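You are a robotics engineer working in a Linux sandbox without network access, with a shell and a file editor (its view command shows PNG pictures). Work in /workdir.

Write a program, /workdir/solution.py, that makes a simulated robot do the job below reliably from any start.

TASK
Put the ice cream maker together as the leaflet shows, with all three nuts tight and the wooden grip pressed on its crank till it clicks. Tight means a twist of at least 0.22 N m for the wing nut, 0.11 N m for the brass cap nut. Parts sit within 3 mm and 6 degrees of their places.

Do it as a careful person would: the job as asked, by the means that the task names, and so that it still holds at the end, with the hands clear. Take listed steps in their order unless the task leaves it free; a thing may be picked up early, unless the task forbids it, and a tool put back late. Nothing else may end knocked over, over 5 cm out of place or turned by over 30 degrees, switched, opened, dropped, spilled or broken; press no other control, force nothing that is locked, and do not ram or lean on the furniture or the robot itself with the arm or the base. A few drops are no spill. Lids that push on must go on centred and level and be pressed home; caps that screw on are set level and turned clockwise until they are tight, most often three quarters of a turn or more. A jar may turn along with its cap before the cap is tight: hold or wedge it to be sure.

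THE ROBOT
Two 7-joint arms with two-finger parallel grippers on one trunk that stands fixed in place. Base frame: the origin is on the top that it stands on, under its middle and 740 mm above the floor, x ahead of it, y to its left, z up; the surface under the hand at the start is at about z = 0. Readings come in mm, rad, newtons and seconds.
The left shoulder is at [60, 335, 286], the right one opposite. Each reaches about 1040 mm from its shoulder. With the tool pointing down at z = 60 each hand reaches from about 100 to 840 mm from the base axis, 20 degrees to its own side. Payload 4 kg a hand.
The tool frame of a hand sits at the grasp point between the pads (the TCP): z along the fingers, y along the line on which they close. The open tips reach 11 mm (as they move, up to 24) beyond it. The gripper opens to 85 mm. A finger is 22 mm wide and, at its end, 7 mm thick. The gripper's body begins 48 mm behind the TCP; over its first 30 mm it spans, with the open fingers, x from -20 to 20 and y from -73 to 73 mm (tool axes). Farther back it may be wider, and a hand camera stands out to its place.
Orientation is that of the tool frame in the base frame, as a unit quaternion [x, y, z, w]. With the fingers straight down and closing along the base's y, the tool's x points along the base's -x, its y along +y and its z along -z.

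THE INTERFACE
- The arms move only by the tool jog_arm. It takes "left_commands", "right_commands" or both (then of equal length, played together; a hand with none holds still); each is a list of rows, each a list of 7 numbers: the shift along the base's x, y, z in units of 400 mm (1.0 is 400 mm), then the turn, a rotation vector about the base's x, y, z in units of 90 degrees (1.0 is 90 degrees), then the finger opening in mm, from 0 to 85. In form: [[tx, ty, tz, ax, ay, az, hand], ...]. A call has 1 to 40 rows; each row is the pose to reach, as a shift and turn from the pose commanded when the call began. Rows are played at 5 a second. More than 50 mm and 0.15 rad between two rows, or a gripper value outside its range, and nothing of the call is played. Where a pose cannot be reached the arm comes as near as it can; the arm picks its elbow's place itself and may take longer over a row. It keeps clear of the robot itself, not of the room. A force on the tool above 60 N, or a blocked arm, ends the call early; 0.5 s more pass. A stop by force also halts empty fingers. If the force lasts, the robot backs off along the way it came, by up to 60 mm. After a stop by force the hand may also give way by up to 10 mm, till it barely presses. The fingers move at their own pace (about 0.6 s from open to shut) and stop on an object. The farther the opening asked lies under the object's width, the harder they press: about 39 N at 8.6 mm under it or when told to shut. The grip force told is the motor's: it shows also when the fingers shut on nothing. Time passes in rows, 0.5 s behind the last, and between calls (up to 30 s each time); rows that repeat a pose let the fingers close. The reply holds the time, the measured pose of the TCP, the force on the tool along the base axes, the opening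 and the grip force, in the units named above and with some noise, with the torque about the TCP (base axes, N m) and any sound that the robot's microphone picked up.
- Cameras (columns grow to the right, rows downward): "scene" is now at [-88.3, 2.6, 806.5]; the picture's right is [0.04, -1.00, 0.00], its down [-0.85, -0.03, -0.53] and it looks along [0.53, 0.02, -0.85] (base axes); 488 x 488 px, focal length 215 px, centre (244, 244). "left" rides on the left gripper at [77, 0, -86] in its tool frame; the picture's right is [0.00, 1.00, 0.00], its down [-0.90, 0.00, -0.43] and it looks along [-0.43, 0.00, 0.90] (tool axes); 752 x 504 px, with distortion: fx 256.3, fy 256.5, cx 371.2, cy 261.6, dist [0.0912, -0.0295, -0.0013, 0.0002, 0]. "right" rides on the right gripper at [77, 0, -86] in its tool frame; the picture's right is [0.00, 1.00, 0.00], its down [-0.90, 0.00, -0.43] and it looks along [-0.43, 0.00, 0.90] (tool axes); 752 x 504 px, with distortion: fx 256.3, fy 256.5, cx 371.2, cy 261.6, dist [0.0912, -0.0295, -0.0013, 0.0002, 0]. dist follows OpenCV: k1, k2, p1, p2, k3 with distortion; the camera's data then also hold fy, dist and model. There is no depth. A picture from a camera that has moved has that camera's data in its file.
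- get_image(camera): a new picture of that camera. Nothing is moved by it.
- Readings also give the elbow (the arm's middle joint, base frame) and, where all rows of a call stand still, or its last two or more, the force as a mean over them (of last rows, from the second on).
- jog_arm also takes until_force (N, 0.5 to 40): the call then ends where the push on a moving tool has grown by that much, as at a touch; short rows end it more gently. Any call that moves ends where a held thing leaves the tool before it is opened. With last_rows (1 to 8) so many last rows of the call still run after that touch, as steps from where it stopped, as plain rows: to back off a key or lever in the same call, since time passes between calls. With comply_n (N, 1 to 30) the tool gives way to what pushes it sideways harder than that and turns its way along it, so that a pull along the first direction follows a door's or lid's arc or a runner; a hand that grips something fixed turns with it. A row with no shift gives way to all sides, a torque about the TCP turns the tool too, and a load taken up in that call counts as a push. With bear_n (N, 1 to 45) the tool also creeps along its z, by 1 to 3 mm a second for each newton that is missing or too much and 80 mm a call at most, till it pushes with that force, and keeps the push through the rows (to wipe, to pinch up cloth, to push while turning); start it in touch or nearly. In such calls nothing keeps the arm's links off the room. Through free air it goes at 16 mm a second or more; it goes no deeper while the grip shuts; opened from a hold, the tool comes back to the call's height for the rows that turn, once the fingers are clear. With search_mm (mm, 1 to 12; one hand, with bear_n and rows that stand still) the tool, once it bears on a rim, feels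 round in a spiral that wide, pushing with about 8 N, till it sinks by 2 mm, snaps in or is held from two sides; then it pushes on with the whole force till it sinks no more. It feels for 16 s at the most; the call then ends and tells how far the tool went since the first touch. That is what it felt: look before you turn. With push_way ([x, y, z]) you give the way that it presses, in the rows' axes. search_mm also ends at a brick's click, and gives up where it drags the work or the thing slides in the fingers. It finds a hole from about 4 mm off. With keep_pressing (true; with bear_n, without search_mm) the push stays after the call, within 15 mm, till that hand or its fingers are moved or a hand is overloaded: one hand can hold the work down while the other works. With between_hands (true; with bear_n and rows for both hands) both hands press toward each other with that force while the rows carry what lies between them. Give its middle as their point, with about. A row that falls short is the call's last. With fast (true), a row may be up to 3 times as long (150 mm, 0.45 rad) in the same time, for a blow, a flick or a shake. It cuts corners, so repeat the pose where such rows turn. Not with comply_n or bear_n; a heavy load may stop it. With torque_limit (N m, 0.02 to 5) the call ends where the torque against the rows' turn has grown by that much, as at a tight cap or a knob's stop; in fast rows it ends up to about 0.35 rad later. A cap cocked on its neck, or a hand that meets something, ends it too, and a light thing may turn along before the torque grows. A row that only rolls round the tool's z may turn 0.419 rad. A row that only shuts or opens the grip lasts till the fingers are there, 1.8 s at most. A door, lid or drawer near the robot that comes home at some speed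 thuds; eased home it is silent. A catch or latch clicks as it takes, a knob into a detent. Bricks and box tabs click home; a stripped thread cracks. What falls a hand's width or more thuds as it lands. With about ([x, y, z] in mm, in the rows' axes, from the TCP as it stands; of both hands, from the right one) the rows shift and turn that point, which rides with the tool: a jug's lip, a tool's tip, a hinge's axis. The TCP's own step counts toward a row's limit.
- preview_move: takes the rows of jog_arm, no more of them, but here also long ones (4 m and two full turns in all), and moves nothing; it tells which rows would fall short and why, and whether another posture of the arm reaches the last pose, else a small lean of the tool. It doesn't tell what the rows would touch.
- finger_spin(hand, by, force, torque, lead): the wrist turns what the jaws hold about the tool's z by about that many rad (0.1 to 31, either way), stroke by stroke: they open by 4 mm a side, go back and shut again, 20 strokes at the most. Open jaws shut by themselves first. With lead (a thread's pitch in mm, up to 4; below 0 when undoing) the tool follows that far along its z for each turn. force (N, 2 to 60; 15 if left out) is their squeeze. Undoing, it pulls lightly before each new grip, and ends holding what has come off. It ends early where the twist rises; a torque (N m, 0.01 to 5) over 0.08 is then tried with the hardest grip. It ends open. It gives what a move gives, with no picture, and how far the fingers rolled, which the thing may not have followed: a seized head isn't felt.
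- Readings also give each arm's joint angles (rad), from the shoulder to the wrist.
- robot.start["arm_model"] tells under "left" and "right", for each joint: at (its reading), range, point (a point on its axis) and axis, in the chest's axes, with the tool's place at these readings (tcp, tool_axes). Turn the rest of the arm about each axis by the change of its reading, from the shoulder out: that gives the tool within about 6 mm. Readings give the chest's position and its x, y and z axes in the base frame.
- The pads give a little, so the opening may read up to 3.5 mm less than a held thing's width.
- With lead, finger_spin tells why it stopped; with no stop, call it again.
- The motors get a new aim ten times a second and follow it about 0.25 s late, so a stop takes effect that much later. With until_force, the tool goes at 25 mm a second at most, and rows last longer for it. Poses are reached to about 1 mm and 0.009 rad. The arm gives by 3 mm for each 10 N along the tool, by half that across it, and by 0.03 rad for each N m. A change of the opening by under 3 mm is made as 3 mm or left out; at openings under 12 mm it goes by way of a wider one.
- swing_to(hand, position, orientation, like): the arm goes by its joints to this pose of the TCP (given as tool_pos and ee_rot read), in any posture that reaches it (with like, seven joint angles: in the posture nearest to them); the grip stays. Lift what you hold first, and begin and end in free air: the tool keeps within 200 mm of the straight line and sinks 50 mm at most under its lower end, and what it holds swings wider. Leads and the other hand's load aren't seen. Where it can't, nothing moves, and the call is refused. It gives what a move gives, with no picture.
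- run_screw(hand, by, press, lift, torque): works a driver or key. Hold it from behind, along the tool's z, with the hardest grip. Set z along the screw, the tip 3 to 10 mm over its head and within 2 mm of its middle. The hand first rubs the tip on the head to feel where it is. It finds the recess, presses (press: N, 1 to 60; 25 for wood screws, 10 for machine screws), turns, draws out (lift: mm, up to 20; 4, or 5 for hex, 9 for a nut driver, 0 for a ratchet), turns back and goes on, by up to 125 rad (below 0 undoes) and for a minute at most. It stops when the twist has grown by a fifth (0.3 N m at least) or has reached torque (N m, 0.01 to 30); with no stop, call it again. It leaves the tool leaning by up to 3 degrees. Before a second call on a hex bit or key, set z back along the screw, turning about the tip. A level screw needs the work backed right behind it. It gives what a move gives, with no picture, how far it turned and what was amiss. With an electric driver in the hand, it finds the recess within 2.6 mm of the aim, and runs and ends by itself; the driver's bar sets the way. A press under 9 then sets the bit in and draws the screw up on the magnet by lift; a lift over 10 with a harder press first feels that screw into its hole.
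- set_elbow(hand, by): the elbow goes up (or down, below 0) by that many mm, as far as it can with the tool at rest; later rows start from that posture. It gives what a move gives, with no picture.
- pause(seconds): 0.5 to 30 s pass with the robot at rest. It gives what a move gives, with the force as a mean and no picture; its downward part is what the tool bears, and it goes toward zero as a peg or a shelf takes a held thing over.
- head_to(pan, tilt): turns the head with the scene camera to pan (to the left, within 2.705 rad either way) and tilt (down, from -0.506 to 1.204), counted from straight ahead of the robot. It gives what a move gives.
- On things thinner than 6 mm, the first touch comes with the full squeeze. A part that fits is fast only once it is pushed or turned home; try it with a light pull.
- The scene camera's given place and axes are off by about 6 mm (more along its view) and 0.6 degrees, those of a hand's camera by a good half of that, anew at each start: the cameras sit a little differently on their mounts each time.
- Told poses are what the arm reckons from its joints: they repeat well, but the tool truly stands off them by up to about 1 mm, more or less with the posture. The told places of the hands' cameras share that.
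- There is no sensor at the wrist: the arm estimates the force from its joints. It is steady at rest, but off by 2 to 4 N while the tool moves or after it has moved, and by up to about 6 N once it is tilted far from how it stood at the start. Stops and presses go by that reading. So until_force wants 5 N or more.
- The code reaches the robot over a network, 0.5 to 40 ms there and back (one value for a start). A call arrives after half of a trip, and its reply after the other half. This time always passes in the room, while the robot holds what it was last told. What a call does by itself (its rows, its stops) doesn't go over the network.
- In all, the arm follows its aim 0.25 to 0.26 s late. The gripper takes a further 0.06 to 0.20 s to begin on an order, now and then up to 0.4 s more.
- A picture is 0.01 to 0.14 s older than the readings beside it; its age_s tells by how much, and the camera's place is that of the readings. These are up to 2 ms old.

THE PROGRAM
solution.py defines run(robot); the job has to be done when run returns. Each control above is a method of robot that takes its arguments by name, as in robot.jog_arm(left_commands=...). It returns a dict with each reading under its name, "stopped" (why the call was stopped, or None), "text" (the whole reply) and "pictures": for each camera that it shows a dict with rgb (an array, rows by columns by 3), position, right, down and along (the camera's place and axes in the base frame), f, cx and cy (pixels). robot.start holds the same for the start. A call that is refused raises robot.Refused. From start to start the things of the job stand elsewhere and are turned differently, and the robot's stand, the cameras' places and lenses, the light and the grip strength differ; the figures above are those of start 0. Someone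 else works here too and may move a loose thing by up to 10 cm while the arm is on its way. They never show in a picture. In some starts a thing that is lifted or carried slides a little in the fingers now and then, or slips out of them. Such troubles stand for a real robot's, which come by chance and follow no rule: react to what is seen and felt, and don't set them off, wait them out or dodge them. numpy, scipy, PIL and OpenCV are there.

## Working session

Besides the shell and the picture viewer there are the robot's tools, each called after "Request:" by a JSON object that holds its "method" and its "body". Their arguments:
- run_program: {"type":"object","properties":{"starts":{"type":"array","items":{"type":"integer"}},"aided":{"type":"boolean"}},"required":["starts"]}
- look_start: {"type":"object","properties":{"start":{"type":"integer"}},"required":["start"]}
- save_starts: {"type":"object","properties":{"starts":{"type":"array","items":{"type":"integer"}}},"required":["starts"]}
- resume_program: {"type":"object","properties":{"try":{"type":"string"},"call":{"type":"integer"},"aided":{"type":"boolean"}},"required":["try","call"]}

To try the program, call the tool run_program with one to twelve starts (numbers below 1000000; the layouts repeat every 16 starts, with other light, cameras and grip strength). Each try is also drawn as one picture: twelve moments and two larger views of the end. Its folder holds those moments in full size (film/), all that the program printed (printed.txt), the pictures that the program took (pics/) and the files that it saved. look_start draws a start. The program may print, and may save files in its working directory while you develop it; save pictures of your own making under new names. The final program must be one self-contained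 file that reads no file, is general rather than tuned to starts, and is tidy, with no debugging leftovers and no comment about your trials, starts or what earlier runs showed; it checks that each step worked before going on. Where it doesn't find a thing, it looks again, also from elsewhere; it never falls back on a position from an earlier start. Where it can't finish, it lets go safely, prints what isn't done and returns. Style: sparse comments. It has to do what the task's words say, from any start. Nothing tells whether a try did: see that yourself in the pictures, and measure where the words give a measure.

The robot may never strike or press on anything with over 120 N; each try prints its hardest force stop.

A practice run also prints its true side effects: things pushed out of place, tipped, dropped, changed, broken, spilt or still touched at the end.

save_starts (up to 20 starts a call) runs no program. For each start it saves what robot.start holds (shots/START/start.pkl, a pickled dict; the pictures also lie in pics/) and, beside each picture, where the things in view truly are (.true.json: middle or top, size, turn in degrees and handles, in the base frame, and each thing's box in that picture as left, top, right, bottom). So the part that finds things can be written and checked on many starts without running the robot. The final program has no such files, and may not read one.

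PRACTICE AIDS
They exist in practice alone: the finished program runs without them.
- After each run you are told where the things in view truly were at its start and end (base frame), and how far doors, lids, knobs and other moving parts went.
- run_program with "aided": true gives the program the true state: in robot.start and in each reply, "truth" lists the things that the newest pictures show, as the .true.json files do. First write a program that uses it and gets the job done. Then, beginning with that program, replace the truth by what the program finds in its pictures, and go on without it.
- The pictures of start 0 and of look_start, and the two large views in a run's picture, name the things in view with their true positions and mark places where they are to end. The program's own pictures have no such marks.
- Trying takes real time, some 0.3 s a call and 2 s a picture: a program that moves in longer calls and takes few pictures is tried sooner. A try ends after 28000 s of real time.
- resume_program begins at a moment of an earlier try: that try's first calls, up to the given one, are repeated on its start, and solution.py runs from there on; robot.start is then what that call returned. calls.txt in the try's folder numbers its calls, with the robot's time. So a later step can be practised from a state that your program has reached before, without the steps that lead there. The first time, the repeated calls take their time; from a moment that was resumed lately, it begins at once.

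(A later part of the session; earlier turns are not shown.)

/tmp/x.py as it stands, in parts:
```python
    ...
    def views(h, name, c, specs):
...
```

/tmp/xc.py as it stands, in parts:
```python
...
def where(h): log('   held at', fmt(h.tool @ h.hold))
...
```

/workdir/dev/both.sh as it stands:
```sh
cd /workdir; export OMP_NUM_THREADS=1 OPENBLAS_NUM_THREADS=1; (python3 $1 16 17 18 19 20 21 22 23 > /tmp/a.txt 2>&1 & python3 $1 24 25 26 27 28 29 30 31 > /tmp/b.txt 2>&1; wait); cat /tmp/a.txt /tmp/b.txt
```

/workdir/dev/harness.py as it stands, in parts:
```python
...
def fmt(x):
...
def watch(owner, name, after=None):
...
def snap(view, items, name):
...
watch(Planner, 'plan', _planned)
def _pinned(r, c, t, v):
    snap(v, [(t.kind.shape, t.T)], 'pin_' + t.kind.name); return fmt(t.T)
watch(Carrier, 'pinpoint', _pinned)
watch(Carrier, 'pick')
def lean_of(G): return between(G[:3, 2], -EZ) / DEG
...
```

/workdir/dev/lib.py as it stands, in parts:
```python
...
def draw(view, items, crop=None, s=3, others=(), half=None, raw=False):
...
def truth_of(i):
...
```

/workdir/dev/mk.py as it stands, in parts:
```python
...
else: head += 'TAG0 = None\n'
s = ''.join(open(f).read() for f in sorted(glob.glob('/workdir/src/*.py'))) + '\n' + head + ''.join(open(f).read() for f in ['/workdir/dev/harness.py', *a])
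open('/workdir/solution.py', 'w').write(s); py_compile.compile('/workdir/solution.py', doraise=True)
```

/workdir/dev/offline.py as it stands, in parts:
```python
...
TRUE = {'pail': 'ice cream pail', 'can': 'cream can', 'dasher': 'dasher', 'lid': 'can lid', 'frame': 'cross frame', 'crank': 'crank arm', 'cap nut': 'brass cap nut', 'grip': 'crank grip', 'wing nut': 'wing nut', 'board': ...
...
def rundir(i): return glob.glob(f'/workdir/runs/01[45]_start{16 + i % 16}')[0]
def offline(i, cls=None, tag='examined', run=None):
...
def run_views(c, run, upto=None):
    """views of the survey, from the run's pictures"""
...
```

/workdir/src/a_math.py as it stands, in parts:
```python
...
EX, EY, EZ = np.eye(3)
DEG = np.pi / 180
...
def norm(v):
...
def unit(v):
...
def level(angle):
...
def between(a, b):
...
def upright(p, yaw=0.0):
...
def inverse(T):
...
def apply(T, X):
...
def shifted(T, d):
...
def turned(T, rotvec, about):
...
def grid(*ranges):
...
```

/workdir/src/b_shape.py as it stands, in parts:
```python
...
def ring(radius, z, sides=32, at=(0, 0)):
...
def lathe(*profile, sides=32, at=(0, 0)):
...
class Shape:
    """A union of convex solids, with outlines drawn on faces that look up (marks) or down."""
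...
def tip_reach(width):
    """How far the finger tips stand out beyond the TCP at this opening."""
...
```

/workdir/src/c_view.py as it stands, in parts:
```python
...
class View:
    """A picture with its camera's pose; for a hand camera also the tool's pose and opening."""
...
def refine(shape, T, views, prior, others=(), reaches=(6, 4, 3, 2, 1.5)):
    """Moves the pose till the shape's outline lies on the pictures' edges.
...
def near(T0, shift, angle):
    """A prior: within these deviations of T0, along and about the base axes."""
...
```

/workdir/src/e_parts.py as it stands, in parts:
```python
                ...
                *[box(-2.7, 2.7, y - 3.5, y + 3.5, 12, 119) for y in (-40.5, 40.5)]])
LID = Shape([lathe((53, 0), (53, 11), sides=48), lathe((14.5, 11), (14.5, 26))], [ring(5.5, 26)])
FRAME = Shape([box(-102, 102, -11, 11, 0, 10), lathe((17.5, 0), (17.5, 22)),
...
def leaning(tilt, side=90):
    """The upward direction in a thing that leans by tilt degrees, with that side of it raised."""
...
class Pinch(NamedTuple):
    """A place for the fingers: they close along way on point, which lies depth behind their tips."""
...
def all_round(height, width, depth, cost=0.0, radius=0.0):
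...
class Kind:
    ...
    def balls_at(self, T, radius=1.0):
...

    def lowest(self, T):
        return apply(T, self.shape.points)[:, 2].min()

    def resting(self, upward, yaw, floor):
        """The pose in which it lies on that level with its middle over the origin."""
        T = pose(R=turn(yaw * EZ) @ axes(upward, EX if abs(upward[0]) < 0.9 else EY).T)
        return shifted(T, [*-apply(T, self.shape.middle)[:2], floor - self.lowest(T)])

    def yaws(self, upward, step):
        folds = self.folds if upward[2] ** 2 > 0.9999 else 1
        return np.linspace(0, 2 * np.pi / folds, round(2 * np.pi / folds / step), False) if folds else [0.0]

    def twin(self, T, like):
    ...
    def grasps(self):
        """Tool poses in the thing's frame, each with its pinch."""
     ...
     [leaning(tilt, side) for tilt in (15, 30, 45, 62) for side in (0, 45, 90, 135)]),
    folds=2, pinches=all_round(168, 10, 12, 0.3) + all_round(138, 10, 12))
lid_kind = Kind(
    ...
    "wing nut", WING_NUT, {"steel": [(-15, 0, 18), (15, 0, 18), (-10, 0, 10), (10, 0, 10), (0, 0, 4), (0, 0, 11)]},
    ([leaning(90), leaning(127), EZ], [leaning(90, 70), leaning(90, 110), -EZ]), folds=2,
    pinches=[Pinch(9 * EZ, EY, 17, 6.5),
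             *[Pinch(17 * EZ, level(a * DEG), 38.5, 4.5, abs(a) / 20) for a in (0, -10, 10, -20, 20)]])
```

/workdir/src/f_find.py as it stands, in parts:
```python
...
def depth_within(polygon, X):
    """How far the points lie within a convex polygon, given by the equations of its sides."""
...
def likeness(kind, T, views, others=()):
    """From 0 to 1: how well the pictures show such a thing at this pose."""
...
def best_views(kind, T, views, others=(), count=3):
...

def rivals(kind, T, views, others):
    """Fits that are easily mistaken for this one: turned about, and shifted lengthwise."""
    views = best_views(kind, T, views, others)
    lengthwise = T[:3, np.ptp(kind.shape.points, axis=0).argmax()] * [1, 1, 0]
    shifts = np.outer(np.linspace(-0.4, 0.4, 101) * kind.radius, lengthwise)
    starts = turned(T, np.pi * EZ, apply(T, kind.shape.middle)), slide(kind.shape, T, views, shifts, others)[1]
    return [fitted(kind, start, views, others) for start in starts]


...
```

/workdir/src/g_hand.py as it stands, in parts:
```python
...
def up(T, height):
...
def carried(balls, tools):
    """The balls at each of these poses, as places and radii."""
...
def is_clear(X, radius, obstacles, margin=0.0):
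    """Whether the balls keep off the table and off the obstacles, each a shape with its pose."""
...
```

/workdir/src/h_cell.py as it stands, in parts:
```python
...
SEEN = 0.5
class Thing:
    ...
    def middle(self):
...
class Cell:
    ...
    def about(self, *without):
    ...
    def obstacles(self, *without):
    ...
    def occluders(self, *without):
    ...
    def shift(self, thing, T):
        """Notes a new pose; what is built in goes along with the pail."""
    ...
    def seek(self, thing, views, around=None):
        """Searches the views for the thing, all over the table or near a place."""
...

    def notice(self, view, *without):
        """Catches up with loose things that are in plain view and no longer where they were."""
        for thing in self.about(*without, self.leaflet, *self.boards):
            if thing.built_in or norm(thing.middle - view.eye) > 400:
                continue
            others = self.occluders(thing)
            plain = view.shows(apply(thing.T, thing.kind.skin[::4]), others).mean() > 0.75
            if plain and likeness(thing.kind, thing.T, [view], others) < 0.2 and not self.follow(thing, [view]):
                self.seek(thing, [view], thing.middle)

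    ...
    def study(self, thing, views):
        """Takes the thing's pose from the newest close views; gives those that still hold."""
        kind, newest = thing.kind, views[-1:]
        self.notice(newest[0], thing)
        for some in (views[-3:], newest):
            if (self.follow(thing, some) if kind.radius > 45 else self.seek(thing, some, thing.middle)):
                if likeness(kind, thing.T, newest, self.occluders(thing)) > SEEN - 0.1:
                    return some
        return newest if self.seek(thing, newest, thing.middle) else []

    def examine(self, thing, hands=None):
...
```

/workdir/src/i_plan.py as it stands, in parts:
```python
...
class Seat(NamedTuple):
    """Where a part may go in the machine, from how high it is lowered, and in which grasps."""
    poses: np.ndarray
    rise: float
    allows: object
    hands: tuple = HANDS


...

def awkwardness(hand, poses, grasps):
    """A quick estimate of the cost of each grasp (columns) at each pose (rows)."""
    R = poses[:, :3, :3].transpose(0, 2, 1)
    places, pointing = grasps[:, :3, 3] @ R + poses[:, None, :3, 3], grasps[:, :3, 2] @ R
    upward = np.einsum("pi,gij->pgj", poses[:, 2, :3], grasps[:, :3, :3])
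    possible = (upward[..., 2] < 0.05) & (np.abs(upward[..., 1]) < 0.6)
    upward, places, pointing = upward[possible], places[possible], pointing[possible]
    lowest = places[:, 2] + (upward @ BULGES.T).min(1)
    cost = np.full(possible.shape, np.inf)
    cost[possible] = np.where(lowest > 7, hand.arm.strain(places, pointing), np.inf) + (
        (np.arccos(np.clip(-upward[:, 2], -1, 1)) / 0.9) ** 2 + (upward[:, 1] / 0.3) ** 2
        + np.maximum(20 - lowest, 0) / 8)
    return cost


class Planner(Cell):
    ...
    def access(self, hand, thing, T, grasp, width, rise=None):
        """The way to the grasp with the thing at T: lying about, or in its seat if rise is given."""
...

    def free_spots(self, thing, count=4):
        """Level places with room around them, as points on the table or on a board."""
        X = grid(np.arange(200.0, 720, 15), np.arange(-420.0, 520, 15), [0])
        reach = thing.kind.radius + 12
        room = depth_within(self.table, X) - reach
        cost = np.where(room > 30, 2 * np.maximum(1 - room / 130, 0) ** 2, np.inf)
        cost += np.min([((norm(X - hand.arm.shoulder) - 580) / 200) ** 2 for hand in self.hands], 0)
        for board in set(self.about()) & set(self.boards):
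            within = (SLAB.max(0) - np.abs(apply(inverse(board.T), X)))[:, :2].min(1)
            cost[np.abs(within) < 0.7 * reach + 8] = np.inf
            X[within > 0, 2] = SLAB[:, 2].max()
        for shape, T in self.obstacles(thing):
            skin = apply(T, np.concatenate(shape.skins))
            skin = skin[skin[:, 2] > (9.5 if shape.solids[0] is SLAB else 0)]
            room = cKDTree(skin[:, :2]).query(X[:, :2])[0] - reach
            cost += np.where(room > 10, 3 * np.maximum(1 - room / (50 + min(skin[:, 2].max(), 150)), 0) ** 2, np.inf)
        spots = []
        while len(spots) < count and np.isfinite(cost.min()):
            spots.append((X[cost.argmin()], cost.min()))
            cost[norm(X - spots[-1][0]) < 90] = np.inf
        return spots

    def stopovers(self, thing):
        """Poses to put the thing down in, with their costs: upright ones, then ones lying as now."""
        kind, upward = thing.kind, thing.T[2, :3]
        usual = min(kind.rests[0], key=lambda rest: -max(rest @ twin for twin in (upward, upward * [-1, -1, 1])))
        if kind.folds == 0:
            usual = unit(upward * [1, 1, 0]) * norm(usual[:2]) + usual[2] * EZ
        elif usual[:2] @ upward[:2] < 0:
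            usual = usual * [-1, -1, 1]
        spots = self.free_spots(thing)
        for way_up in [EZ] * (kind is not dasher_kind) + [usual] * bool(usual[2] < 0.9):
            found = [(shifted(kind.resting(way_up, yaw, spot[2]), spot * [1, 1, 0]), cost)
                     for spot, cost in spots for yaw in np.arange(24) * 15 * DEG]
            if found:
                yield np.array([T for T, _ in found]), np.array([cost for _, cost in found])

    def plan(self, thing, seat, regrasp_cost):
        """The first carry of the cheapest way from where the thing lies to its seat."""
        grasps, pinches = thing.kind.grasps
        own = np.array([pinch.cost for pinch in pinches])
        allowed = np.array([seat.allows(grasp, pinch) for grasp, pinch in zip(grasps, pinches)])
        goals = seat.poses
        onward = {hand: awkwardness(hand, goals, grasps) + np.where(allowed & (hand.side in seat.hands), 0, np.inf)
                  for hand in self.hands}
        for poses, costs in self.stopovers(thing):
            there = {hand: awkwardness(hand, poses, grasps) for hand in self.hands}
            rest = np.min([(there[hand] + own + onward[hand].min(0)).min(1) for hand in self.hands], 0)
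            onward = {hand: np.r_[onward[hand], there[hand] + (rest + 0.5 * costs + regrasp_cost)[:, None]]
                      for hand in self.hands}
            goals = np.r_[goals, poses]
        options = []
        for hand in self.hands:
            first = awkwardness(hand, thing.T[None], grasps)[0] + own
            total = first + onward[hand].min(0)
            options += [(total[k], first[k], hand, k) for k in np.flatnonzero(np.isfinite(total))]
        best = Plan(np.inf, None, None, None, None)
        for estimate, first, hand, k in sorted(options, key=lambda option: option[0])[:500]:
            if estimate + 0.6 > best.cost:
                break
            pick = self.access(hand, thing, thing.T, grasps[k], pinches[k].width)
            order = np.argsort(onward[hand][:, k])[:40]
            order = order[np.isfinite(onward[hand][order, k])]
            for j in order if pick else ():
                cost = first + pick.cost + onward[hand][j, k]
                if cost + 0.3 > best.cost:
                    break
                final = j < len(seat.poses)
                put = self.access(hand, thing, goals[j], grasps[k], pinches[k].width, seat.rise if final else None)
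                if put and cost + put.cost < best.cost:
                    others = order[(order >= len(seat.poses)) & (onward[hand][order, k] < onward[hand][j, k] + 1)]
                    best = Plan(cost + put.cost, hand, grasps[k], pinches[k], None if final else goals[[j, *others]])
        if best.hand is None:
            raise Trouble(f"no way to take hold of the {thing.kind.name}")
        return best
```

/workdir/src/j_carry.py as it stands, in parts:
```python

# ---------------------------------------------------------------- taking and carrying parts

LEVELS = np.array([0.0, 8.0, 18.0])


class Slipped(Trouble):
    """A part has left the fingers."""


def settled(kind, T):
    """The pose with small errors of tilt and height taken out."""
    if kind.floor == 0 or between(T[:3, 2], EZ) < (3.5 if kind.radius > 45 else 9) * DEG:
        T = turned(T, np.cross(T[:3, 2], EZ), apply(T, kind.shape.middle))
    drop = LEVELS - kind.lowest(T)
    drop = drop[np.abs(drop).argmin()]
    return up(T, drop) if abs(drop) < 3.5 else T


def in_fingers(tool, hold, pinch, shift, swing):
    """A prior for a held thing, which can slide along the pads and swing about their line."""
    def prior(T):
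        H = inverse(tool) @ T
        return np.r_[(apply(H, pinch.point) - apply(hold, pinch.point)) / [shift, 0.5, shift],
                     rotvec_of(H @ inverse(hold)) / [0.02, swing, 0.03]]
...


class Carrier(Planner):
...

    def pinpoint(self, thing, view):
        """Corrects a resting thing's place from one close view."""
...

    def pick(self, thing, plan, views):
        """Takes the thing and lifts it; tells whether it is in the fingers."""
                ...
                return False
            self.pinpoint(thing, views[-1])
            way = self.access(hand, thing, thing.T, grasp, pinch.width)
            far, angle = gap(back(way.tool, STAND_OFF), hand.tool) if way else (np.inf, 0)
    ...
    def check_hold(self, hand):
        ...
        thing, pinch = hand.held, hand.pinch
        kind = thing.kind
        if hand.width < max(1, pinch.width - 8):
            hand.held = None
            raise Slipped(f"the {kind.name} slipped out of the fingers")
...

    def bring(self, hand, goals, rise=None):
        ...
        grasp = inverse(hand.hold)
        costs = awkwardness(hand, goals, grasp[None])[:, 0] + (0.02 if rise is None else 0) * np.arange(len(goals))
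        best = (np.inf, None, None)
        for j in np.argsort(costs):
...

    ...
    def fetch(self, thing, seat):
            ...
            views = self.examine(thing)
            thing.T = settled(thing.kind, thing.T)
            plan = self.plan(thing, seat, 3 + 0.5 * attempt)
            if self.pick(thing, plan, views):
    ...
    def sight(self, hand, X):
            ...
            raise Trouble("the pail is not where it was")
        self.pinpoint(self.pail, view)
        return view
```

View /tmp/m.png

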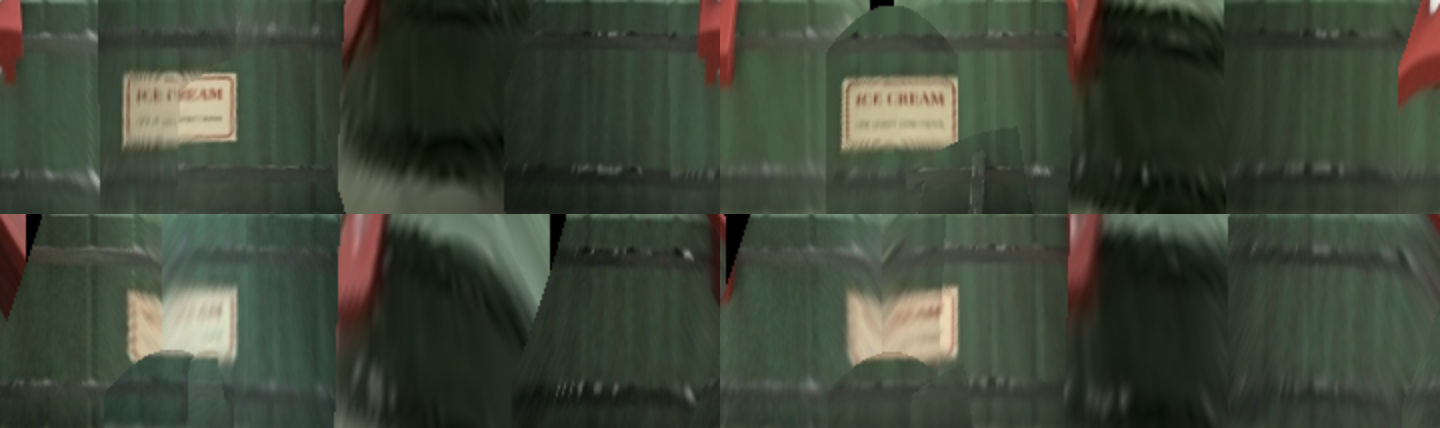

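```bash
cd /workdir; python3 - <<'E'
def edit(p, *pairs):
    s = open(p).read()
    for a, b in zip(pairs[::2], pairs[1::2]):
        assert s.count(a) == 1, (p, a, s.count(a)); s = s.replace(a, b)
    open(p, 'w').write(s)
open('/workdir/dev/ed.py', 'w').write('''def edit(p, *pairs):
    p = '/workdir/' + p; s = open(p).read()
    for a, b in zip(pairs[::2], pairs[1::2]):
        assert s.count(a) == 1, (p, a, s.count(a)); s = s.replace(a, b)
    open(p, 'w').write(s)
''')
edit('src/e_parts.py',
'LID = Shape([lathe((53, 0), (53, 11), sides=48), lathe((14.5, 11), (14.5, 26))], [ring(5.5, 26)])',
'LID = Shape([lathe((47.3, 0), (47.3, 8), sides=48), lathe((53, 8), (53, 11), sides=48), lathe((14.5, 11), (14.5, 26))],\n            [ring(5.5, 26)])',
'''    def lowest(self, T):
        return apply(T, self.shape.points)[:, 2].min()
''', '''    def lowest(self, T):
        return (T[..., 2, :3] @ self.shape.points.T).min(-1) + T[..., 2, 3]

    def likes(self, rest, upward):
        """The rest, turned about the thing's axis as far as it looks alike, nearest to upward."""
        if self.folds == 0:
            return unit(upward * [1, 1, 0] + 1e-9 * EX) * norm(rest[:2]) + rest[2] * EZ
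        return rest * [-1, -1, 1] if self.folds == 2 and rest[:2] @ upward[:2] < 0 else rest

    def nearest(self, rests, upward):
        return max((self.likes(rest, upward) for rest in rests), key=lambda rest: rest @ upward)
''',
'''([leaning(90), leaning(127), EZ], [leaning(90, 70), leaning(90, 110), -EZ]), folds=2,
    pinches=[Pinch(9 * EZ, EY, 17, 6.5),
             *[Pinch(17 * EZ, level(a * DEG), 38.5, 4.5, abs(a) / 20) for a in (0, -10, 10, -20, 20)]])''',
'''([leaning(90), leaning(127), EZ], [*[leaning(90, side) for side in (70, 80, 100, 110)], -EZ]), folds=2,
    pinches=[Pinch(9 * EZ, EY, 17, 6.5), Pinch(17 * EZ, EX, 38.5, 4.5),
             *[Pinch(17 * EZ, level(a * DEG), 38, 4.5 + abs(a) / 6.8, 0.5) for a in (-10, 10, -20, 20)]])''')
edit('src/i_plan.py',
'''    """Where a part may go in the machine, from how high it is lowered, and in which grasps."""
    poses: np.ndarray''', '''    """Where a part may go (in the pail's frame), from how high it is lowered, and in which grasps."""
    places: np.ndarray''',
'''def awkwardness(hand, poses, grasps):
    """A quick estimate of the cost of each grasp (columns) at each pose (rows)."""''',
'''def awkwardness(hand, kind, poses, grasps, widths):
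    """A quick estimate of the cost of each grasp (columns) with the thing at each pose (rows)."""''',
'''    possible = (upward[..., 2] < 0.05) & (np.abs(upward[..., 1]) < 0.6)
''', '''    tips = (places[..., 2] + tip_reach(widths) * upward[..., 2] - 11 * np.abs(upward[..., 0])
            - (widths / 2 + 7.5) * np.abs(upward[..., 1]))
    possible = (upward[..., 2] < 0.05) & (np.abs(upward[..., 1]) < 0.6) & (tips > kind.lowest(poses)[:, None] + 0.85)
''',
'''        kind, upward = thing.kind, thing.T[2, :3]
        usual = min(kind.rests[0], key=lambda rest: -max(rest @ twin for twin in (upward, upward * [-1, -1, 1])))
        if kind.folds == 0:
            usual = unit(upward * [1, 1, 0]) * norm(usual[:2]) + usual[2] * EZ
        elif usual[:2] @ upward[:2] < 0:
            usual = usual * [-1, -1, 1]
''', '''        kind, usual = thing.kind, thing.kind.nearest(thing.kind.rests[0], T[2, :3])
''',
'def stopovers(self, thing):', 'def stopovers(self, thing, T):',
'"""Poses to put the thing down in, with their costs: upright ones, then ones lying as now."""',
'"""Poses to put the thing down in, with their costs: upright ones, then ones lying about like T."""',
'''        goals = seat.poses
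        onward = {hand: awkwardness(hand, goals, grasps) + np.where(allowed & (hand.side in seat.hands), 0, np.inf)
                  for hand in self.hands}
        for poses, costs in self.stopovers(thing):
            there = {hand: awkwardness(hand, poses, grasps) for hand in self.hands}''',
'''        estimate = functools.partial(awkwardness, kind=thing.kind, grasps=grasps,
                                     widths=np.array([pinch.width for pinch in pinches]))
        goals = self.pail.T @ seat.places
        onward = {hand: estimate(hand, poses=goals) + np.where(allowed & (hand.side in seat.hands), 0, np.inf)
                  for hand in self.hands}
        for poses, costs in self.stopovers(thing, thing.T):
            there = {hand: estimate(hand, poses=poses) for hand in self.hands}''',
'first = awkwardness(hand, thing.T[None], grasps)[0] + own', 'first = estimate(hand, poses=thing.T[None])[0] + own',
'''        for estimate, first, hand, k in sorted(options, key=lambda option: option[0])[:500]:
            if estimate + 0.6 > best.cost:''', '''        for total, first, hand, k in sorted(options, key=lambda option: option[0])[:500]:
            if total + 0.6 > best.cost:''',
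'final = j < len(seat.poses)', 'final = j < len(seat.places)', 'order >= len(seat.poses)', 'order >= len(seat.places)')
edit('src/j_carry.py',
'''    if kind.floor == 0 or between(T[:3, 2], EZ) < (3.5 if kind.radius > 45 else 9) * DEG:
        T = turned(T, np.cross(T[:3, 2], EZ), apply(T, kind.shape.middle))
''', '''    rest = T[:3, :3] @ kind.nearest(kind.rests[0] if kind.radius > 35 else sum(kind.rests, []), T[2, :3])
    if kind.floor == 0 or between(rest, EZ) < (3.5 if kind.radius > 45 else 9) * DEG:
        T = turned(T, np.cross(rest, EZ), apply(T, kind.shape.middle))
''',
'''        costs = awkwardness(hand, goals, grasp[None])[:, 0] + (0.02 if rise is None else 0) * np.arange(len(goals))
''', '''        costs = awkwardness(hand, hand.held.kind, goals, grasp[None], np.array([hand.pinch.width]))[:, 0]
        costs = np.minimum(costs, 30) + (0.02 if rise is None else 0) * np.arange(len(goals))
''')
E
cat > dev/tplan.py <<'E'
exec(open('/workdir/dev/offline.py').read())
def lean_of(G): return between(G[:3, 2], -EZ) / DEG
def around(z, x=0, y=0, n=24, a0=0): return np.array([upright([x, y, z], a0 + a) for a in np.arange(n) * 2 * np.pi / n])
def top(G, p): return lean_of(G) < 1
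only = os.environ.get('ONLY', '')
for i in map(int, sys.argv[1:]):
    c = offline(i, Planner); P = c.pail.T
    seats = [(c.can, Seat(around(16), 205, lambda G, p: lean_of(G) < 20)),
      (c.dasher, Seat(around(19.5, n=4, a0=8 * DEG), 200, lambda G, p: p.point[2] > 150 and lean_of(G) < 65 and G[2, 0] < 0.01)),
      (c.lid, Seat(around(153), 95, lambda G, p: lean_of(G) < 20)),
      (c.frame, Seat(around(181, n=2), 60, lambda G, p: lean_of(G) < 20)),
      (c.wing_nuts[0], Seat(around(200, 110), 35, lambda G, p: top(G, p) and p.width < 20)),
      (c.wing_nuts[1], Seat(around(200, -110), 35, lambda G, p: top(G, p) and p.width < 20)),
      (c.crank, Seat(around(204, n=1, a0=(8 + 90 * np.sign(P[1, 1])) * DEG), 40, lambda G, p: top(G, p) and p.width > 20)),
      (c.cap, Seat(around(222), 35, top, ('right',))),
      (c.grip, Seat(around(212, 0, 65 * np.sign(P[1, 1])), 45, top))]
    out = []
    for t, seat in seats:
        t0 = time.time(); txt = ''
        try:
            for n in range(5 if only in t.kind.name else 0):
                t.T = settled(t.kind, t.T)
                p = c.plan(t, seat, 3 + n / 2); A = t.T @ p.grasp
                txt += '%s%.0f/%.0f(%.0f)' % (p.hand.side[0], lean_of(A), abs(np.arcsin(A[2, 1])) / DEG, p.cost)
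                if p.goals is None: break
                t.T = p.goals[0]; txt += '>%s%.0f ' % ('S' if t.T[2, 2] > .9 else 'L', lean_of(t.T @ p.grasp))
        except Trouble as e: txt += ' FAIL'
        if txt: out.append('%s %s%s' % (t.kind.name[:2], txt, ' %.0fs' % (time.time() - t0) if time.time() - t0 > 15 else ''))
        t.T = P @ seat.places[0]; t.built_in = True
    print(i % 16, '|'.join(out), flush=True)
E
time sh dev/both.sh dev/tplan.py
```

```text
0 ca r0/0(0)|da l33/15(4)|li r0/0(1)|fr r0/0(0)|wi  FAIL|wi r0/0(10)>L0 r30/0(6)>S60 r0/0(0)|cr r0/0(1)|ca r0/0(0)|gr l10/1(6)>S75 r0/0(0)
1 ca r0/0(0)|da l33/15(5)|li r0/0(1)|fr r0/0(1)|wi r45/0(5)>S45 r0/0(0)|wi r30/0(6)>S60 r0/0(0)|cr r0/0(1)|ca r0/0(0)|gr l27/0(5)>S45 r0/0(0)
2 ca r8/1(0)|da l49/3(7)|li r0/0(1)|fr r15/0(0)|wi l30/0(6)>S60 r0/0(0)|wi l30/0(7)>S60 r0/0(0)|cr r0/0(1)|ca r0/0(0)|gr r10/1(9)>L10 r40/1(6)>S45 r0/0(0)
3 ca r8/0(0)|da r45/0(3)|li r0/0(1)|fr r6/0(0)|wi  FAIL|wi  FAIL|cr r0/0(1)|ca r0/0(0)|gr r25/2(5)>S60 r0/0(0)
4 ca r0/0(0)|da r36/10(4)|li r0/0(1)|fr r15/0(0)|wi l45/0(6)>S45 r0/0(0)|wi r45/0(6)>S45 r0/0(1)|cr r0/0(1)|ca r0/0(0)|gr l40/1(5)>S45 r0/0(0)
5 ca r0/0(0)|da l49/1(4)|li r0/0(1)|fr r21/0(1)|wi r15/0(9)>L15 r0/0(10)>L0 r0/0(11)>L0 r0/0(12)>L0 r0/0(13)>L0 |wi r45/0(6)>S45 r0/0(0)|cr r0/0(1)|ca r0/0(0)|gr l40/1(6)>S45 r0/0(0)
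6 ca r0/0(0)|da r30/30(17)>L30 l45/0(2)|li r0/0(1)|fr r15/0(0)|wi l30/0(6)>S60 r0/0(0)|wi r30/0(10)>L30 r0/0(10)>L0 r45/0(7)>S45 r0/0(0)|cr r0/0(1)|ca r0/0(0)|gr r40/2(5)>S45 r0/0(0)
7 ca r4/0(0)|da  FAIL|li r0/0(1)|fr r15/0(0)|wi r45/0(16)>L45 r0/0(10)>L0 r45/0(6)>S45 r0/0(0)|wi r30/0(6)>S60 r0/0(0)|cr r0/0(1)|ca r0/0(0)|gr l25/0(5)>S60 r0/0(0)
8 ca r8/0(0)|da l16/9(11)>L15 l15/0(10)>L15 l45/0(2)|li r0/0(1)|fr r15/0(0)|wi l45/0(5)>S45 r0/0(0)|wi r15/0(10)>L15 r0/0(10)>L0 r0/0(11)>L0 r0/0(12)>L0 r0/0(13)>L0 |cr r0/0(1)|ca r0/0(0)|gr r10/3(9)>L10 r10/3(7)>S75 r0/0(0)
9 ca r8/1(0)|da r28/27(20)>L33 l15/0(10)>L15 l45/0(2)|li r0/0(1)|fr r15/0(0)|wi r30/0(7)>S60 r0/0(0)|wi r45/0(6)>S45 r0/0(0)|cr r0/0(1)|ca r0/0(0)|gr r27/1(5)>S45 r0/0(0)
10 ca l8/2(0)|da r45/0(3)|li r0/0(1)|fr r0/0(0)|wi r0/0(9)>L0 r30/0(6)>S60 r0/0(0)|wi r30/0(6)>S60 r0/0(0)|cr r0/0(1)|ca r0/0(0)|gr r6/1(9)>L6 r54/1(6)>S45 r0/0(0)
11 ca l8/1(0)|da l45/0(2)|li r0/0(1)|fr r8/7(0)|wi r0/0(15)>L0 r30/0(6)>S60 r0/0(0)|wi r60/0(7)>S30 r0/0(0)|cr r0/0(1)|ca r0/0(0)|gr r5/1(8)>L5 r40/1(5)>S45 r0/0(0)
12 ca r0/0(0)|da l41/18(5)|li r0/0(1)|fr r0/0(0)|wi r45/0(5)>S45 r0/0(0)|wi l45/0(6)>S45 r0/0(0)|cr r0/0(1)|ca r0/0(0)|gr r10/1(6)>S75 r0/0(0)
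13 ca r0/0(0)|da l51/3(2)|li r0/0(1)|fr r15/0(0)|wi r45/0(5)>S45 r0/0(0)|wi  FAIL|cr r0/0(1)|ca r15/0(4)>S15 r0/0(0)|gr l40/2(5)>S45 r0/0(0)
14 ca r0/0(0)|da l45/35(6)|li r0/0(1)|fr r0/0(1)|wi r45/0(6)>S45 r0/0(0)|wi  FAIL|cr r0/0(1)|ca r0/0(0)|gr l25/1(6)>S60 r0/0(0)
15 ca l8/0(0)|da  FAIL|li r0/0(1)|fr r15/0(0)|wi r0/0(9)>L0 r0/0(10)>L0 r0/0(11)>L0 r0/0(12)>L0 r0/0(13)>L0 |wi l45/0(5)>S45 r0/0(0)|cr r0/0(1)|ca r0/0(0)|gr r25/3(5)>S60 r0/0(0)
real	1m12.171s
user	2m19.786s
sys	0m2.584s
```

```bash
cd /workdir; python3 - <<'E'
exec(open('dev/ed.py').read())
edit('src/i_plan.py', '''        kind, usual = thing.kind, thing.kind.nearest(thing.kind.rests[0], T[2, :3])
''', '''        kind = thing.kind
        usual = kind.nearest([rest for rest in kind.rests[0] if rest[2] == kind.rests[0][0][2]], T[2, :3])
''')
E
cat > /tmp/t.py <<'E'
exec(open('/workdir/dev/offline.py').read())
for i in range(16,32):
    c = offline(i, Planner); tr = truth_of(i)
    for t in c.wing_nuts:
        U = settled(t.kind, t.T); m = min(tr['wing nut'], key=lambda u: norm(np.array(u['centre'])[:2] - t.middle[:2]))
        if abs(t.T[2,0]) > 0.07 or abs(t.T[2,2]) > .1: print(i % 16, t.middle.round(), 'up', t.T[2, :3], U[2, :3], 'low %.1f %.1f' % (t.kind.lowest(t.T), t.kind.lowest(U)), m['centre'], m['tilt'], m['foot_top_z'])
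for i in (22, 23, 24, 25, 31):
    c = offline(i, Planner); t = c.dasher; print(i % 16, 'foot', t.T[:3, 3].round(), 'top', apply(t.T, [0, 0, 207]).round(), 'up', t.T[2, :3], 'pail', c.pail.T[:2, 3].round(), 'can', c.can.T[:2, 3].round())
E
python3 /tmp/t.py
```

```text
0 [ 778. -137.    9.] up [-0.11  0.99  0.04] [-0.17  0.98  0.  ] low -0.3 0.0 [779.0, -137.0, 9.0] 90 [-2.0, 19.0]
3 [542. -58.   9.] up [-0.03  0.84 -0.54] [-0.   0.8 -0.6] low 0.6 0.0 [542.0, -58.0, 9.0] 125 [-5.0, 22.0]
11 [483.  26.  13.] up [-0.37  0.93 -0.03] [-0.34  0.94 -0.  ] low 4.6 8.0 [484.0, 28.0, 8.0] 90 [0.0, 17.0]
13 [623. -61.  10.] up [-0.05  0.81 -0.59] [-0.   0.8 -0.6] low 0.6 0.0 [623.0, -61.0, 9.0] 129 [-5.0, 23.0]
6 foot [515. 172.  31.] top [335.  70.  31.] up [-0.69  0.72 -0.  ] pail [381. -28.] can [233. 153.]
7 foot [408. 112.   6.] top [388.  15. 188.] up [-0.33  0.35  0.88] pail [346. -64.] can [209.  81.]
8 foot [390. 164.  52.] top [574.  82.   5.] up [-0.76  0.61 -0.23] pail [381. -28.] can [195. 110.]
9 foot [252. 323.  54.] top [ 64. 244.  20.] up [-0.67  0.73 -0.16] pail [382. -29.] can [195. 123.]
15 foot [374. 111.  33.] top [495. -57.  32.] up [ 0.71  0.7  -0.  ] pail [382. -99.] can [161.   8.]
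```

```bash
cd /workdir; python3 - <<'E'
exec(open('dev/ed.py').read())
s = open('src/j_carry.py').read()
a, b = s.index('LEVELS = '), s.index('class Slipped'); s = s[:a] + s[b:]
a, b = s.index('def settled('), s.index('def in_fingers'); s = s[:a] + s[b:]
a, b = s.index('    def pinpoint('), s.index('    def pick('); s = s[:a] + s[b:]
s = s.replace('''            thing.T = settled(thing.kind, thing.T)
''', '')
s = s.replace('carrying parts\n\n\nclass', 'carrying parts\n\nclass')
open('src/j_carry.py', 'w').write(s)
edit('src/h_cell.py',
'''    def notice(self, view, *without):''', '''    def floors(self, X):
        """The height of the table, board or rest under each point."""
        heights = np.zeros(len(X))
        for board in set(self.about()) & set(self.boards):
            local = apply(inverse(board.T), X)[:, :2]
            for low, high in board.kind.shape.bounds[1:]:
                heights = np.maximum(heights, np.all((local > low[:2]) & (local < high[:2]), 1) * high[2])
        return heights

    def settle(self, thing, views):
        """Refits the thing as it would rest on what is under it."""
        kind, T, others = thing.kind, thing.T, self.occluders(thing)
        rests = [T[:3, :3] @ kind.likes(rest, T[2, :3]) for rest in sum(kind.rests, [])]
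        starts = [(turned(T, unit(np.cross(rest, EZ)) * between(rest, EZ), thing.middle), 0.0)
                  for rest in rests if between(rest, EZ) < 600 * DEG / kind.radius]
        sight = thing.middle - views[-1].eye
        fits = [(0.0, T)]
        for (start, handicap), floor in itertools.product(
                [*starts, (T, 0.03)], np.unique(self.floors(apply(T, kind.skin)))):
            drop = floor - kind.lowest(start)
            if abs(drop) < 9:
                fit = self.pinpoint(kind, shifted(start, sight * drop / sight[2]), views, others)
                fits.append((likeness(kind, fit, views, others) - handicap, up(fit, floor - kind.lowest(fit))))
        self.shift(thing, max(fits, key=lambda fit: fit[0])[1])

    def notice(self, view, *without):''',
'''                if likeness(kind, thing.T, newest, self.occluders(thing)) > SEEN - 0.1:
                    return some
        return newest if self.seek(thing, newest, thing.middle) else []
''', '''                self.settle(thing, some)
                if likeness(kind, thing.T, newest, self.occluders(thing)) > SEEN - 0.1:
                    return some
        if not self.seek(thing, newest, thing.middle):
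            return []
        self.settle(thing, newest)
        return newest
''')
edit('src/h_cell.py', 'fit = self.pinpoint(kind, shifted(', 'fit = pinpoint(kind, shifted(')
edit('src/f_find.py', '''def rivals(''', '''def pinpoint(kind, T, views, others=()):
    """Corrects the place and heading of a thing whose height and tilt are known."""
    return refine(kind.shape, T, views, near(T, np.array([5, 5, 0.2]), np.array([0.004, 0.004, 0.1])), others)


def rivals(''')
edit('src/j_carry.py', '            self.pinpoint(thing, views[-1])\n', '            thing.T = pinpoint(thing.kind, thing.T, views[-1:], self.occluders(thing))\n',
'        self.pinpoint(self.pail, view)\n', '        self.settle(self.pail, [view])\n')
s = open('src/i_plan.py').read()
a, b = s.index('    def free_spots('), s.index('        for shape, T in self.obstacles(thing):\n            skin')
s = s[:a] + '''    def free_spots(self, thing, count=5):
        """Level places with room around them, as points on the table or on a board."""
        X = grid(np.arange(200.0, 720, 15), np.arange(-420.0, 520, 15), [0])
        X[:, 2] = self.floors(X)
        reach = min(thing.kind.radius, 60) + 12
        room = depth_within(self.table, X) - thing.kind.radius
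        cost = np.where(room > 40, 2 * np.maximum(1 - room / 140, 0) ** 2, np.inf)
        cost += np.min([((norm(X - hand.arm.shoulder) - 580) / 200) ** 2 for hand in self.hands], 0)
        for aside in ring(0.7 * reach + 8, 0, 12):
            cost[self.floors(X + aside) != X[:, 2]] = np.inf
''' + s[b:]
open('src/i_plan.py', 'w').write(s)
edit('src/i_plan.py', '''                     for spot, cost in spots for yaw in np.arange(24) * 15 * DEG]
''', '''                     for spot, cost in spots for yaw in np.arange(24) * 15 * DEG]
            found = [(T, cost) for T, cost in found
                     if is_clear(*carried(kind.balls_at(np.eye(4), 10), up(T, 13)), self.obstacles(thing))]
''')
edit('src/e_parts.py', 'pinches=all_round(168, 10, 12, 0.3) + all_round(138, 10, 12))', 'pinches=all_round(168, 10, 12, 0.3) + all_round(138, 10, 12) + all_round(178, 10, 6, 1.5))')
edit('dev/harness.py', '''def _pinned(r, c, t, v):
    snap(v, [(t.kind.shape, t.T)], 'pin_' + t.kind.name); return fmt(t.T)
watch(Carrier, 'pinpoint', _pinned)
''', '')
edit('dev/tplan.py', '                t.T = settled(t.kind, t.T)\n', '', "    out = []\n", "    out = []\n    for t, T in zip(c.things, SETTLED[i]): t.T = T\n    P = c.pail.T\n", "only = os", "SETTLED = pickle.load(open('/tmp/settled%d.pkl' % (int(sys.argv[1]) > 23), 'rb'))\nonly = os")
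E
ls runs/014_start16 | tr '\n' ' '; head -c 600 runs/014_start16/log.txt
```

```text
calls.txt film film.png log.txt pics printed.txt solution.py state_examined.pkl state_survey.pkl v032_dasher.jpg v032_dasher.pkl v035_dasher.jpg v035_dasher.pkl v038_wingnut.jpg v038_wingnut.pkl v042_wingnut.jpg v042_wingnut.pkl v047_wingnut.jpg v047_wingnut.pkl v051_wingnut.jpg v051_wingnut.pkl v055_grip.jpg v055_grip.pkl v058_grip.jpg v058_grip.pkl  29   79s search pail -> (0.86, [347.2 -63.6   0.3] z[-0.  0.  1.] yaw 135.3)  
 29   79s search leaflet -> (0.59, [ 386.4 -449.5    0.1] z[ 0.002 -0.     1.   ] yaw 121.9)  
 29   79s search can -> (0.94, [152.5 159.8   3. ] z[-0.008 -0.012  1.   ] yaw -39.1)  
 29   79s search lid -> (0.93, [ 513.2 -214.     9.2] z[-0.026  0.015  1.   ] yaw 173.0)  
 29   79s search frame -> (0.94, [ 666.2 -254.6   18.1] z[-0.002  0.003  1.   ] yaw 44.9)  
 29   79s search board -> (0.93, [241.1 205.2  -0.4] z[-0.     0.002  1.   ] yaw 134.2)  
 29   79s search board -> (0.89, [ 605.8 -193.3    0.4] z[-0.  0
```

```bash
cd /workdir; cat > dev/tsettle.py <<'E'
exec(open('/workdir/dev/offline.py').read())
out = {}
for i in map(int, sys.argv[1:]):
    c = offline(i, Planner); run = rundir(i); views, _ = run_views(c, run); tr = truth_of(i); txt = []
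    close = []
    for f in sorted(glob.glob(run + '/v*.pkl')):
        z = pickle.load(open(f, 'rb')); close.append((View(z[0], z[1], z[2], 85, (), z[3]), z[4]))
    for t in c.things:
        if t in c.boards or t is c.leaflet: continue
        own = [v for v, T in close if norm(np.reshape(T, (-1, 4, 4))[0][:3, 3] - t.T[:3, 3]) < 25]
        t0 = time.time(); c.settle(t, own or best_views(t.kind, t.T, views, c.occluders(t)))
        m = min(tr[TRUE[t.kind.name]], key=lambda u: norm(np.array(u['centre'])[:2] - t.middle[:2]))
        d = t.middle - m['centre']; tilt = np.arccos(t.T[2, 2]) / DEG - m['tilt']
        if np.abs(d).max() > 2.2 or abs(tilt) > 3.5 or (t in c.wing_nuts and abs(t.T[2, 0]) > .05): txt.append('%s d%s tilt %.0f%+.0f roll %.0f' % (t.kind.name, d.round(), m['tilt'], tilt, np.arcsin(t.T[2, 0]) / DEG))
    print(i % 16, txt, flush=True); out[i] = [t.T for t in c.things]
pickle.dump(out, open('/tmp/settled%d.pkl' % (int(sys.argv[1]) > 23), 'wb'))
E
sh dev/both.sh dev/tsettle.py; ONLY=wing sh dev/both.sh dev/tplan.py;  ONLY=dash sh dev/both.sh dev/tplan.py | tr '\n' ';'
```

```text
0 ['frame d[ 2. -1.  0.] tilt 0+0 roll -0', 'wing nut d[-0.  1. -0.] tilt 90+0 roll -10', 'wing nut d[3. 0. 1.] tilt 90-0 roll 0']
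1 ['lid d[-1.  0. -2.] tilt 0+8 roll 7']
2 []
3 ['wing nut d[ 1.  0. -0.] tilt 85+5 roll -0']
4 []
5 ['frame d[ 1.  0. -3.] tilt 8-2 roll 6']
6 ['frame d[-2.  2.  1.] tilt 0+1 roll 1', 'cap nut d[0. 3. 0.] tilt 0+0 roll -0', 'wing nut d[1. 0. 1.] tilt 90+0 roll 10', 'wing nut d[1. 1. 1.] tilt 90+0 roll 10']
7 ['lid d[-0. -0. -2.] tilt 0+8 roll -4', 'wing nut d[0. 0. 1.] tilt 90+0 roll -10']
8 []
9 ['dasher d[-1.  2. -0.] tilt 99+3 roll -43']
10 ['grip d[-1.  2. -4.] tilt 99-14 roll 1', 'wing nut d[-1. -1.  1.] tilt 90+0 roll -10']
11 ['wing nut d[-0. -1.  1.] tilt 90+0 roll -20']
12 []
13 ['crank d[-4. -4.  0.] tilt 0+0 roll 0']
14 []
15 ['wing nut d[ 0. -1.  1.] tilt 90-0 roll -10', 'wing nut d[-1.  0.  1.] tilt 90+0 roll -10']
0 wi  FAIL|wi r0/0(10)>L0 r30/0(6)>S60 r0/0(0)
1 wi r45/0(5)>S45 r0/0(0)|wi r30/0(6)>S60 r0/0(0)
2 wi l30/0(6)>S60 r0/0(0)|wi l30/0(7)>S60 r0/0(0)
3 wi  FAIL|wi  FAIL
4 wi l45/0(6)>S45 r0/0(0)|wi r45/0(6)>S45 r0/0(1)
5 wi r15/0(9)>L15 r0/0(10)>L0 r0/0(11)>L0 r0/0(12)>L0 r0/0(13)>L0 |wi r47/1(6)>S45 r0/0(0)
6 wi  FAIL|wi  FAIL
7 wi  FAIL|wi r30/0(6)>S60 r0/0(0)
8 wi l44/2(5)>S45 r0/0(0)|wi r15/0(9)>L15 r45/0(6)>S45 r0/0(0)
9 wi r30/0(7)>S60 r0/0(0)|wi r45/0(6)>S45 r0/0(0)
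10 wi  FAIL|wi r30/0(6)>S60 l0/0(0)
11 wi r15/0(15)>L15 r45/0(7)>S45 r0/0(0)|wi r60/0(7)>S30 r0/0(0)
12 wi r45/0(5)>S45 r0/0(0)|wi l45/0(6)>S45 r0/0(0)
13 wi r45/0(5)>S45 r0/0(0)|wi  FAIL
14 wi r45/0(6)>S45 r0/0(0)|wi  FAIL
15 wi  FAIL|wi l60/0(7)>S30 r0/0(0)
0 da l34/15(4);1 da l30/0(5);2 da l63/3(4);3 da r45/0(3);4 da l64/5(4);5 da l49/1(4);6 da r30/30(13)>L30 l33/15(4);7 da l30/0(8)>L30 l45/0(2);8 da r6/6(7)>L15 l33/15(3);9 da r29/29(16)>L33 l45/0(2);10 da r45/0(3);11 da l45/0(2);12 da l41/18(5);13 da l51/4(2);14 da l45/35(6);15 da r41/30(14);
```

```bash
cd /workdir; python3 - <<'E'
exec(open('dev/ed.py').read())
edit('src/h_cell.py', '''        rests = [T[:3, :3] @ kind.likes(rest, T[2, :3]) for rest in sum(kind.rests, [])]
        starts = [(turned(T, unit(np.cross(rest, EZ)) * between(rest, EZ), thing.middle), 0.0)
                  for rest in rests if between(rest, EZ) < 600 * DEG / kind.radius]
''', '''        rests = [(T[:3, :3] @ kind.likes(rest, T[2, :3]), 0.025 * rank)
                 for rank, some in enumerate(kind.rests) for rest in some]
        starts = [(turned(T, unit(np.cross(rest, EZ)) * between(rest, EZ), thing.middle), handicap)
                  for rest, handicap in rests if between(rest, EZ) < 600 * DEG / kind.radius]
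''')
E
cat > /tmp/t.py <<'E'
exec(open('/workdir/dev/offline.py').read())
S = {**pickle.load(open('/tmp/settled0.pkl', 'rb')), **pickle.load(open('/tmp/settled1.pkl', 'rb'))}
ims = []
for i, k in ((16, -2), (19, -2), (19, -1), (22, -2), (22, -1), (29, -1), (30, -1), (21, -2), (26, -3), (31, -2)):
    c = offline(i, Planner)
    for t, T in zip(c.things, S[i]): t.T = T
    t = c.things[k]; G, P = t.kind.grasps; W = np.array([p.width for p in P])
    a = awkwardness(c.hands[1], t.kind, t.T[None], G, W)[0]; ok = np.flatnonzero(np.isfinite(a))
    print(i % 16, t.middle.round(), t.T[2, :3], 'low %.2f' % t.kind.lowest(t.T), 'est', len(ok), 'acc', sum(c.access(c.hands[1], t, t.T, G[j], P[j].width) is not None for j in ok[:30]))
    for f in sorted(glob.glob(rundir(i) + '/v*.pkl'))[::-1]:
        z = pickle.load(open(f, 'rb'))
        if norm(np.reshape(z[4], (-1, 4, 4))[0][:3, 3] - t.T[:3, 3]) < 25:
            ims.append(cv2.resize(draw(View(z[0], z[1], z[2], 85, (), z[3]), [(t.kind.shape, t.T)], half=50, s=3), (300, 300))); break
cv2.imwrite('/tmp/m.png', np.vstack([np.hstack(ims[:5]), np.hstack(ims[5:])]))
E
python3 /tmp/t.py
```

```text
0 [ 779. -136.    9.] [-0.17  0.99 -0.  ] low 0.00 est 7 acc 0
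3 [636. -95.   9.] [-0.  1.  0.] low 0.00 est 29 acc 0
3 [542. -58.   9.] [ 0.   0.8 -0.6] low 0.00 est 0 acc 0
6 [680.  74.   9.] [ 0.17  0.98 -0.  ] low 0.00 est 0 acc 0
6 [ 815. -172.    9.] [ 0.17  0.98 -0.  ] low -0.00 est 5 acc 2
13 [623. -62.   9.] [ 0.   0.8 -0.6] low 0.00 est 0 acc 0
14 [ 752. -248.    9.] [-0.  1. -0.] low 0.00 est 23 acc 0
5 [606. 109.   9.] [ 0.  1. -0.] low 0.00 est 23 acc 16
10 [ 716. -165.   12.] [0.01 1.   0.09] low -0.00 est 66 acc 27
15 [ 637. -315.   17.] [-0.17  0.98  0.  ] low 8.00 est 21 acc 18
```

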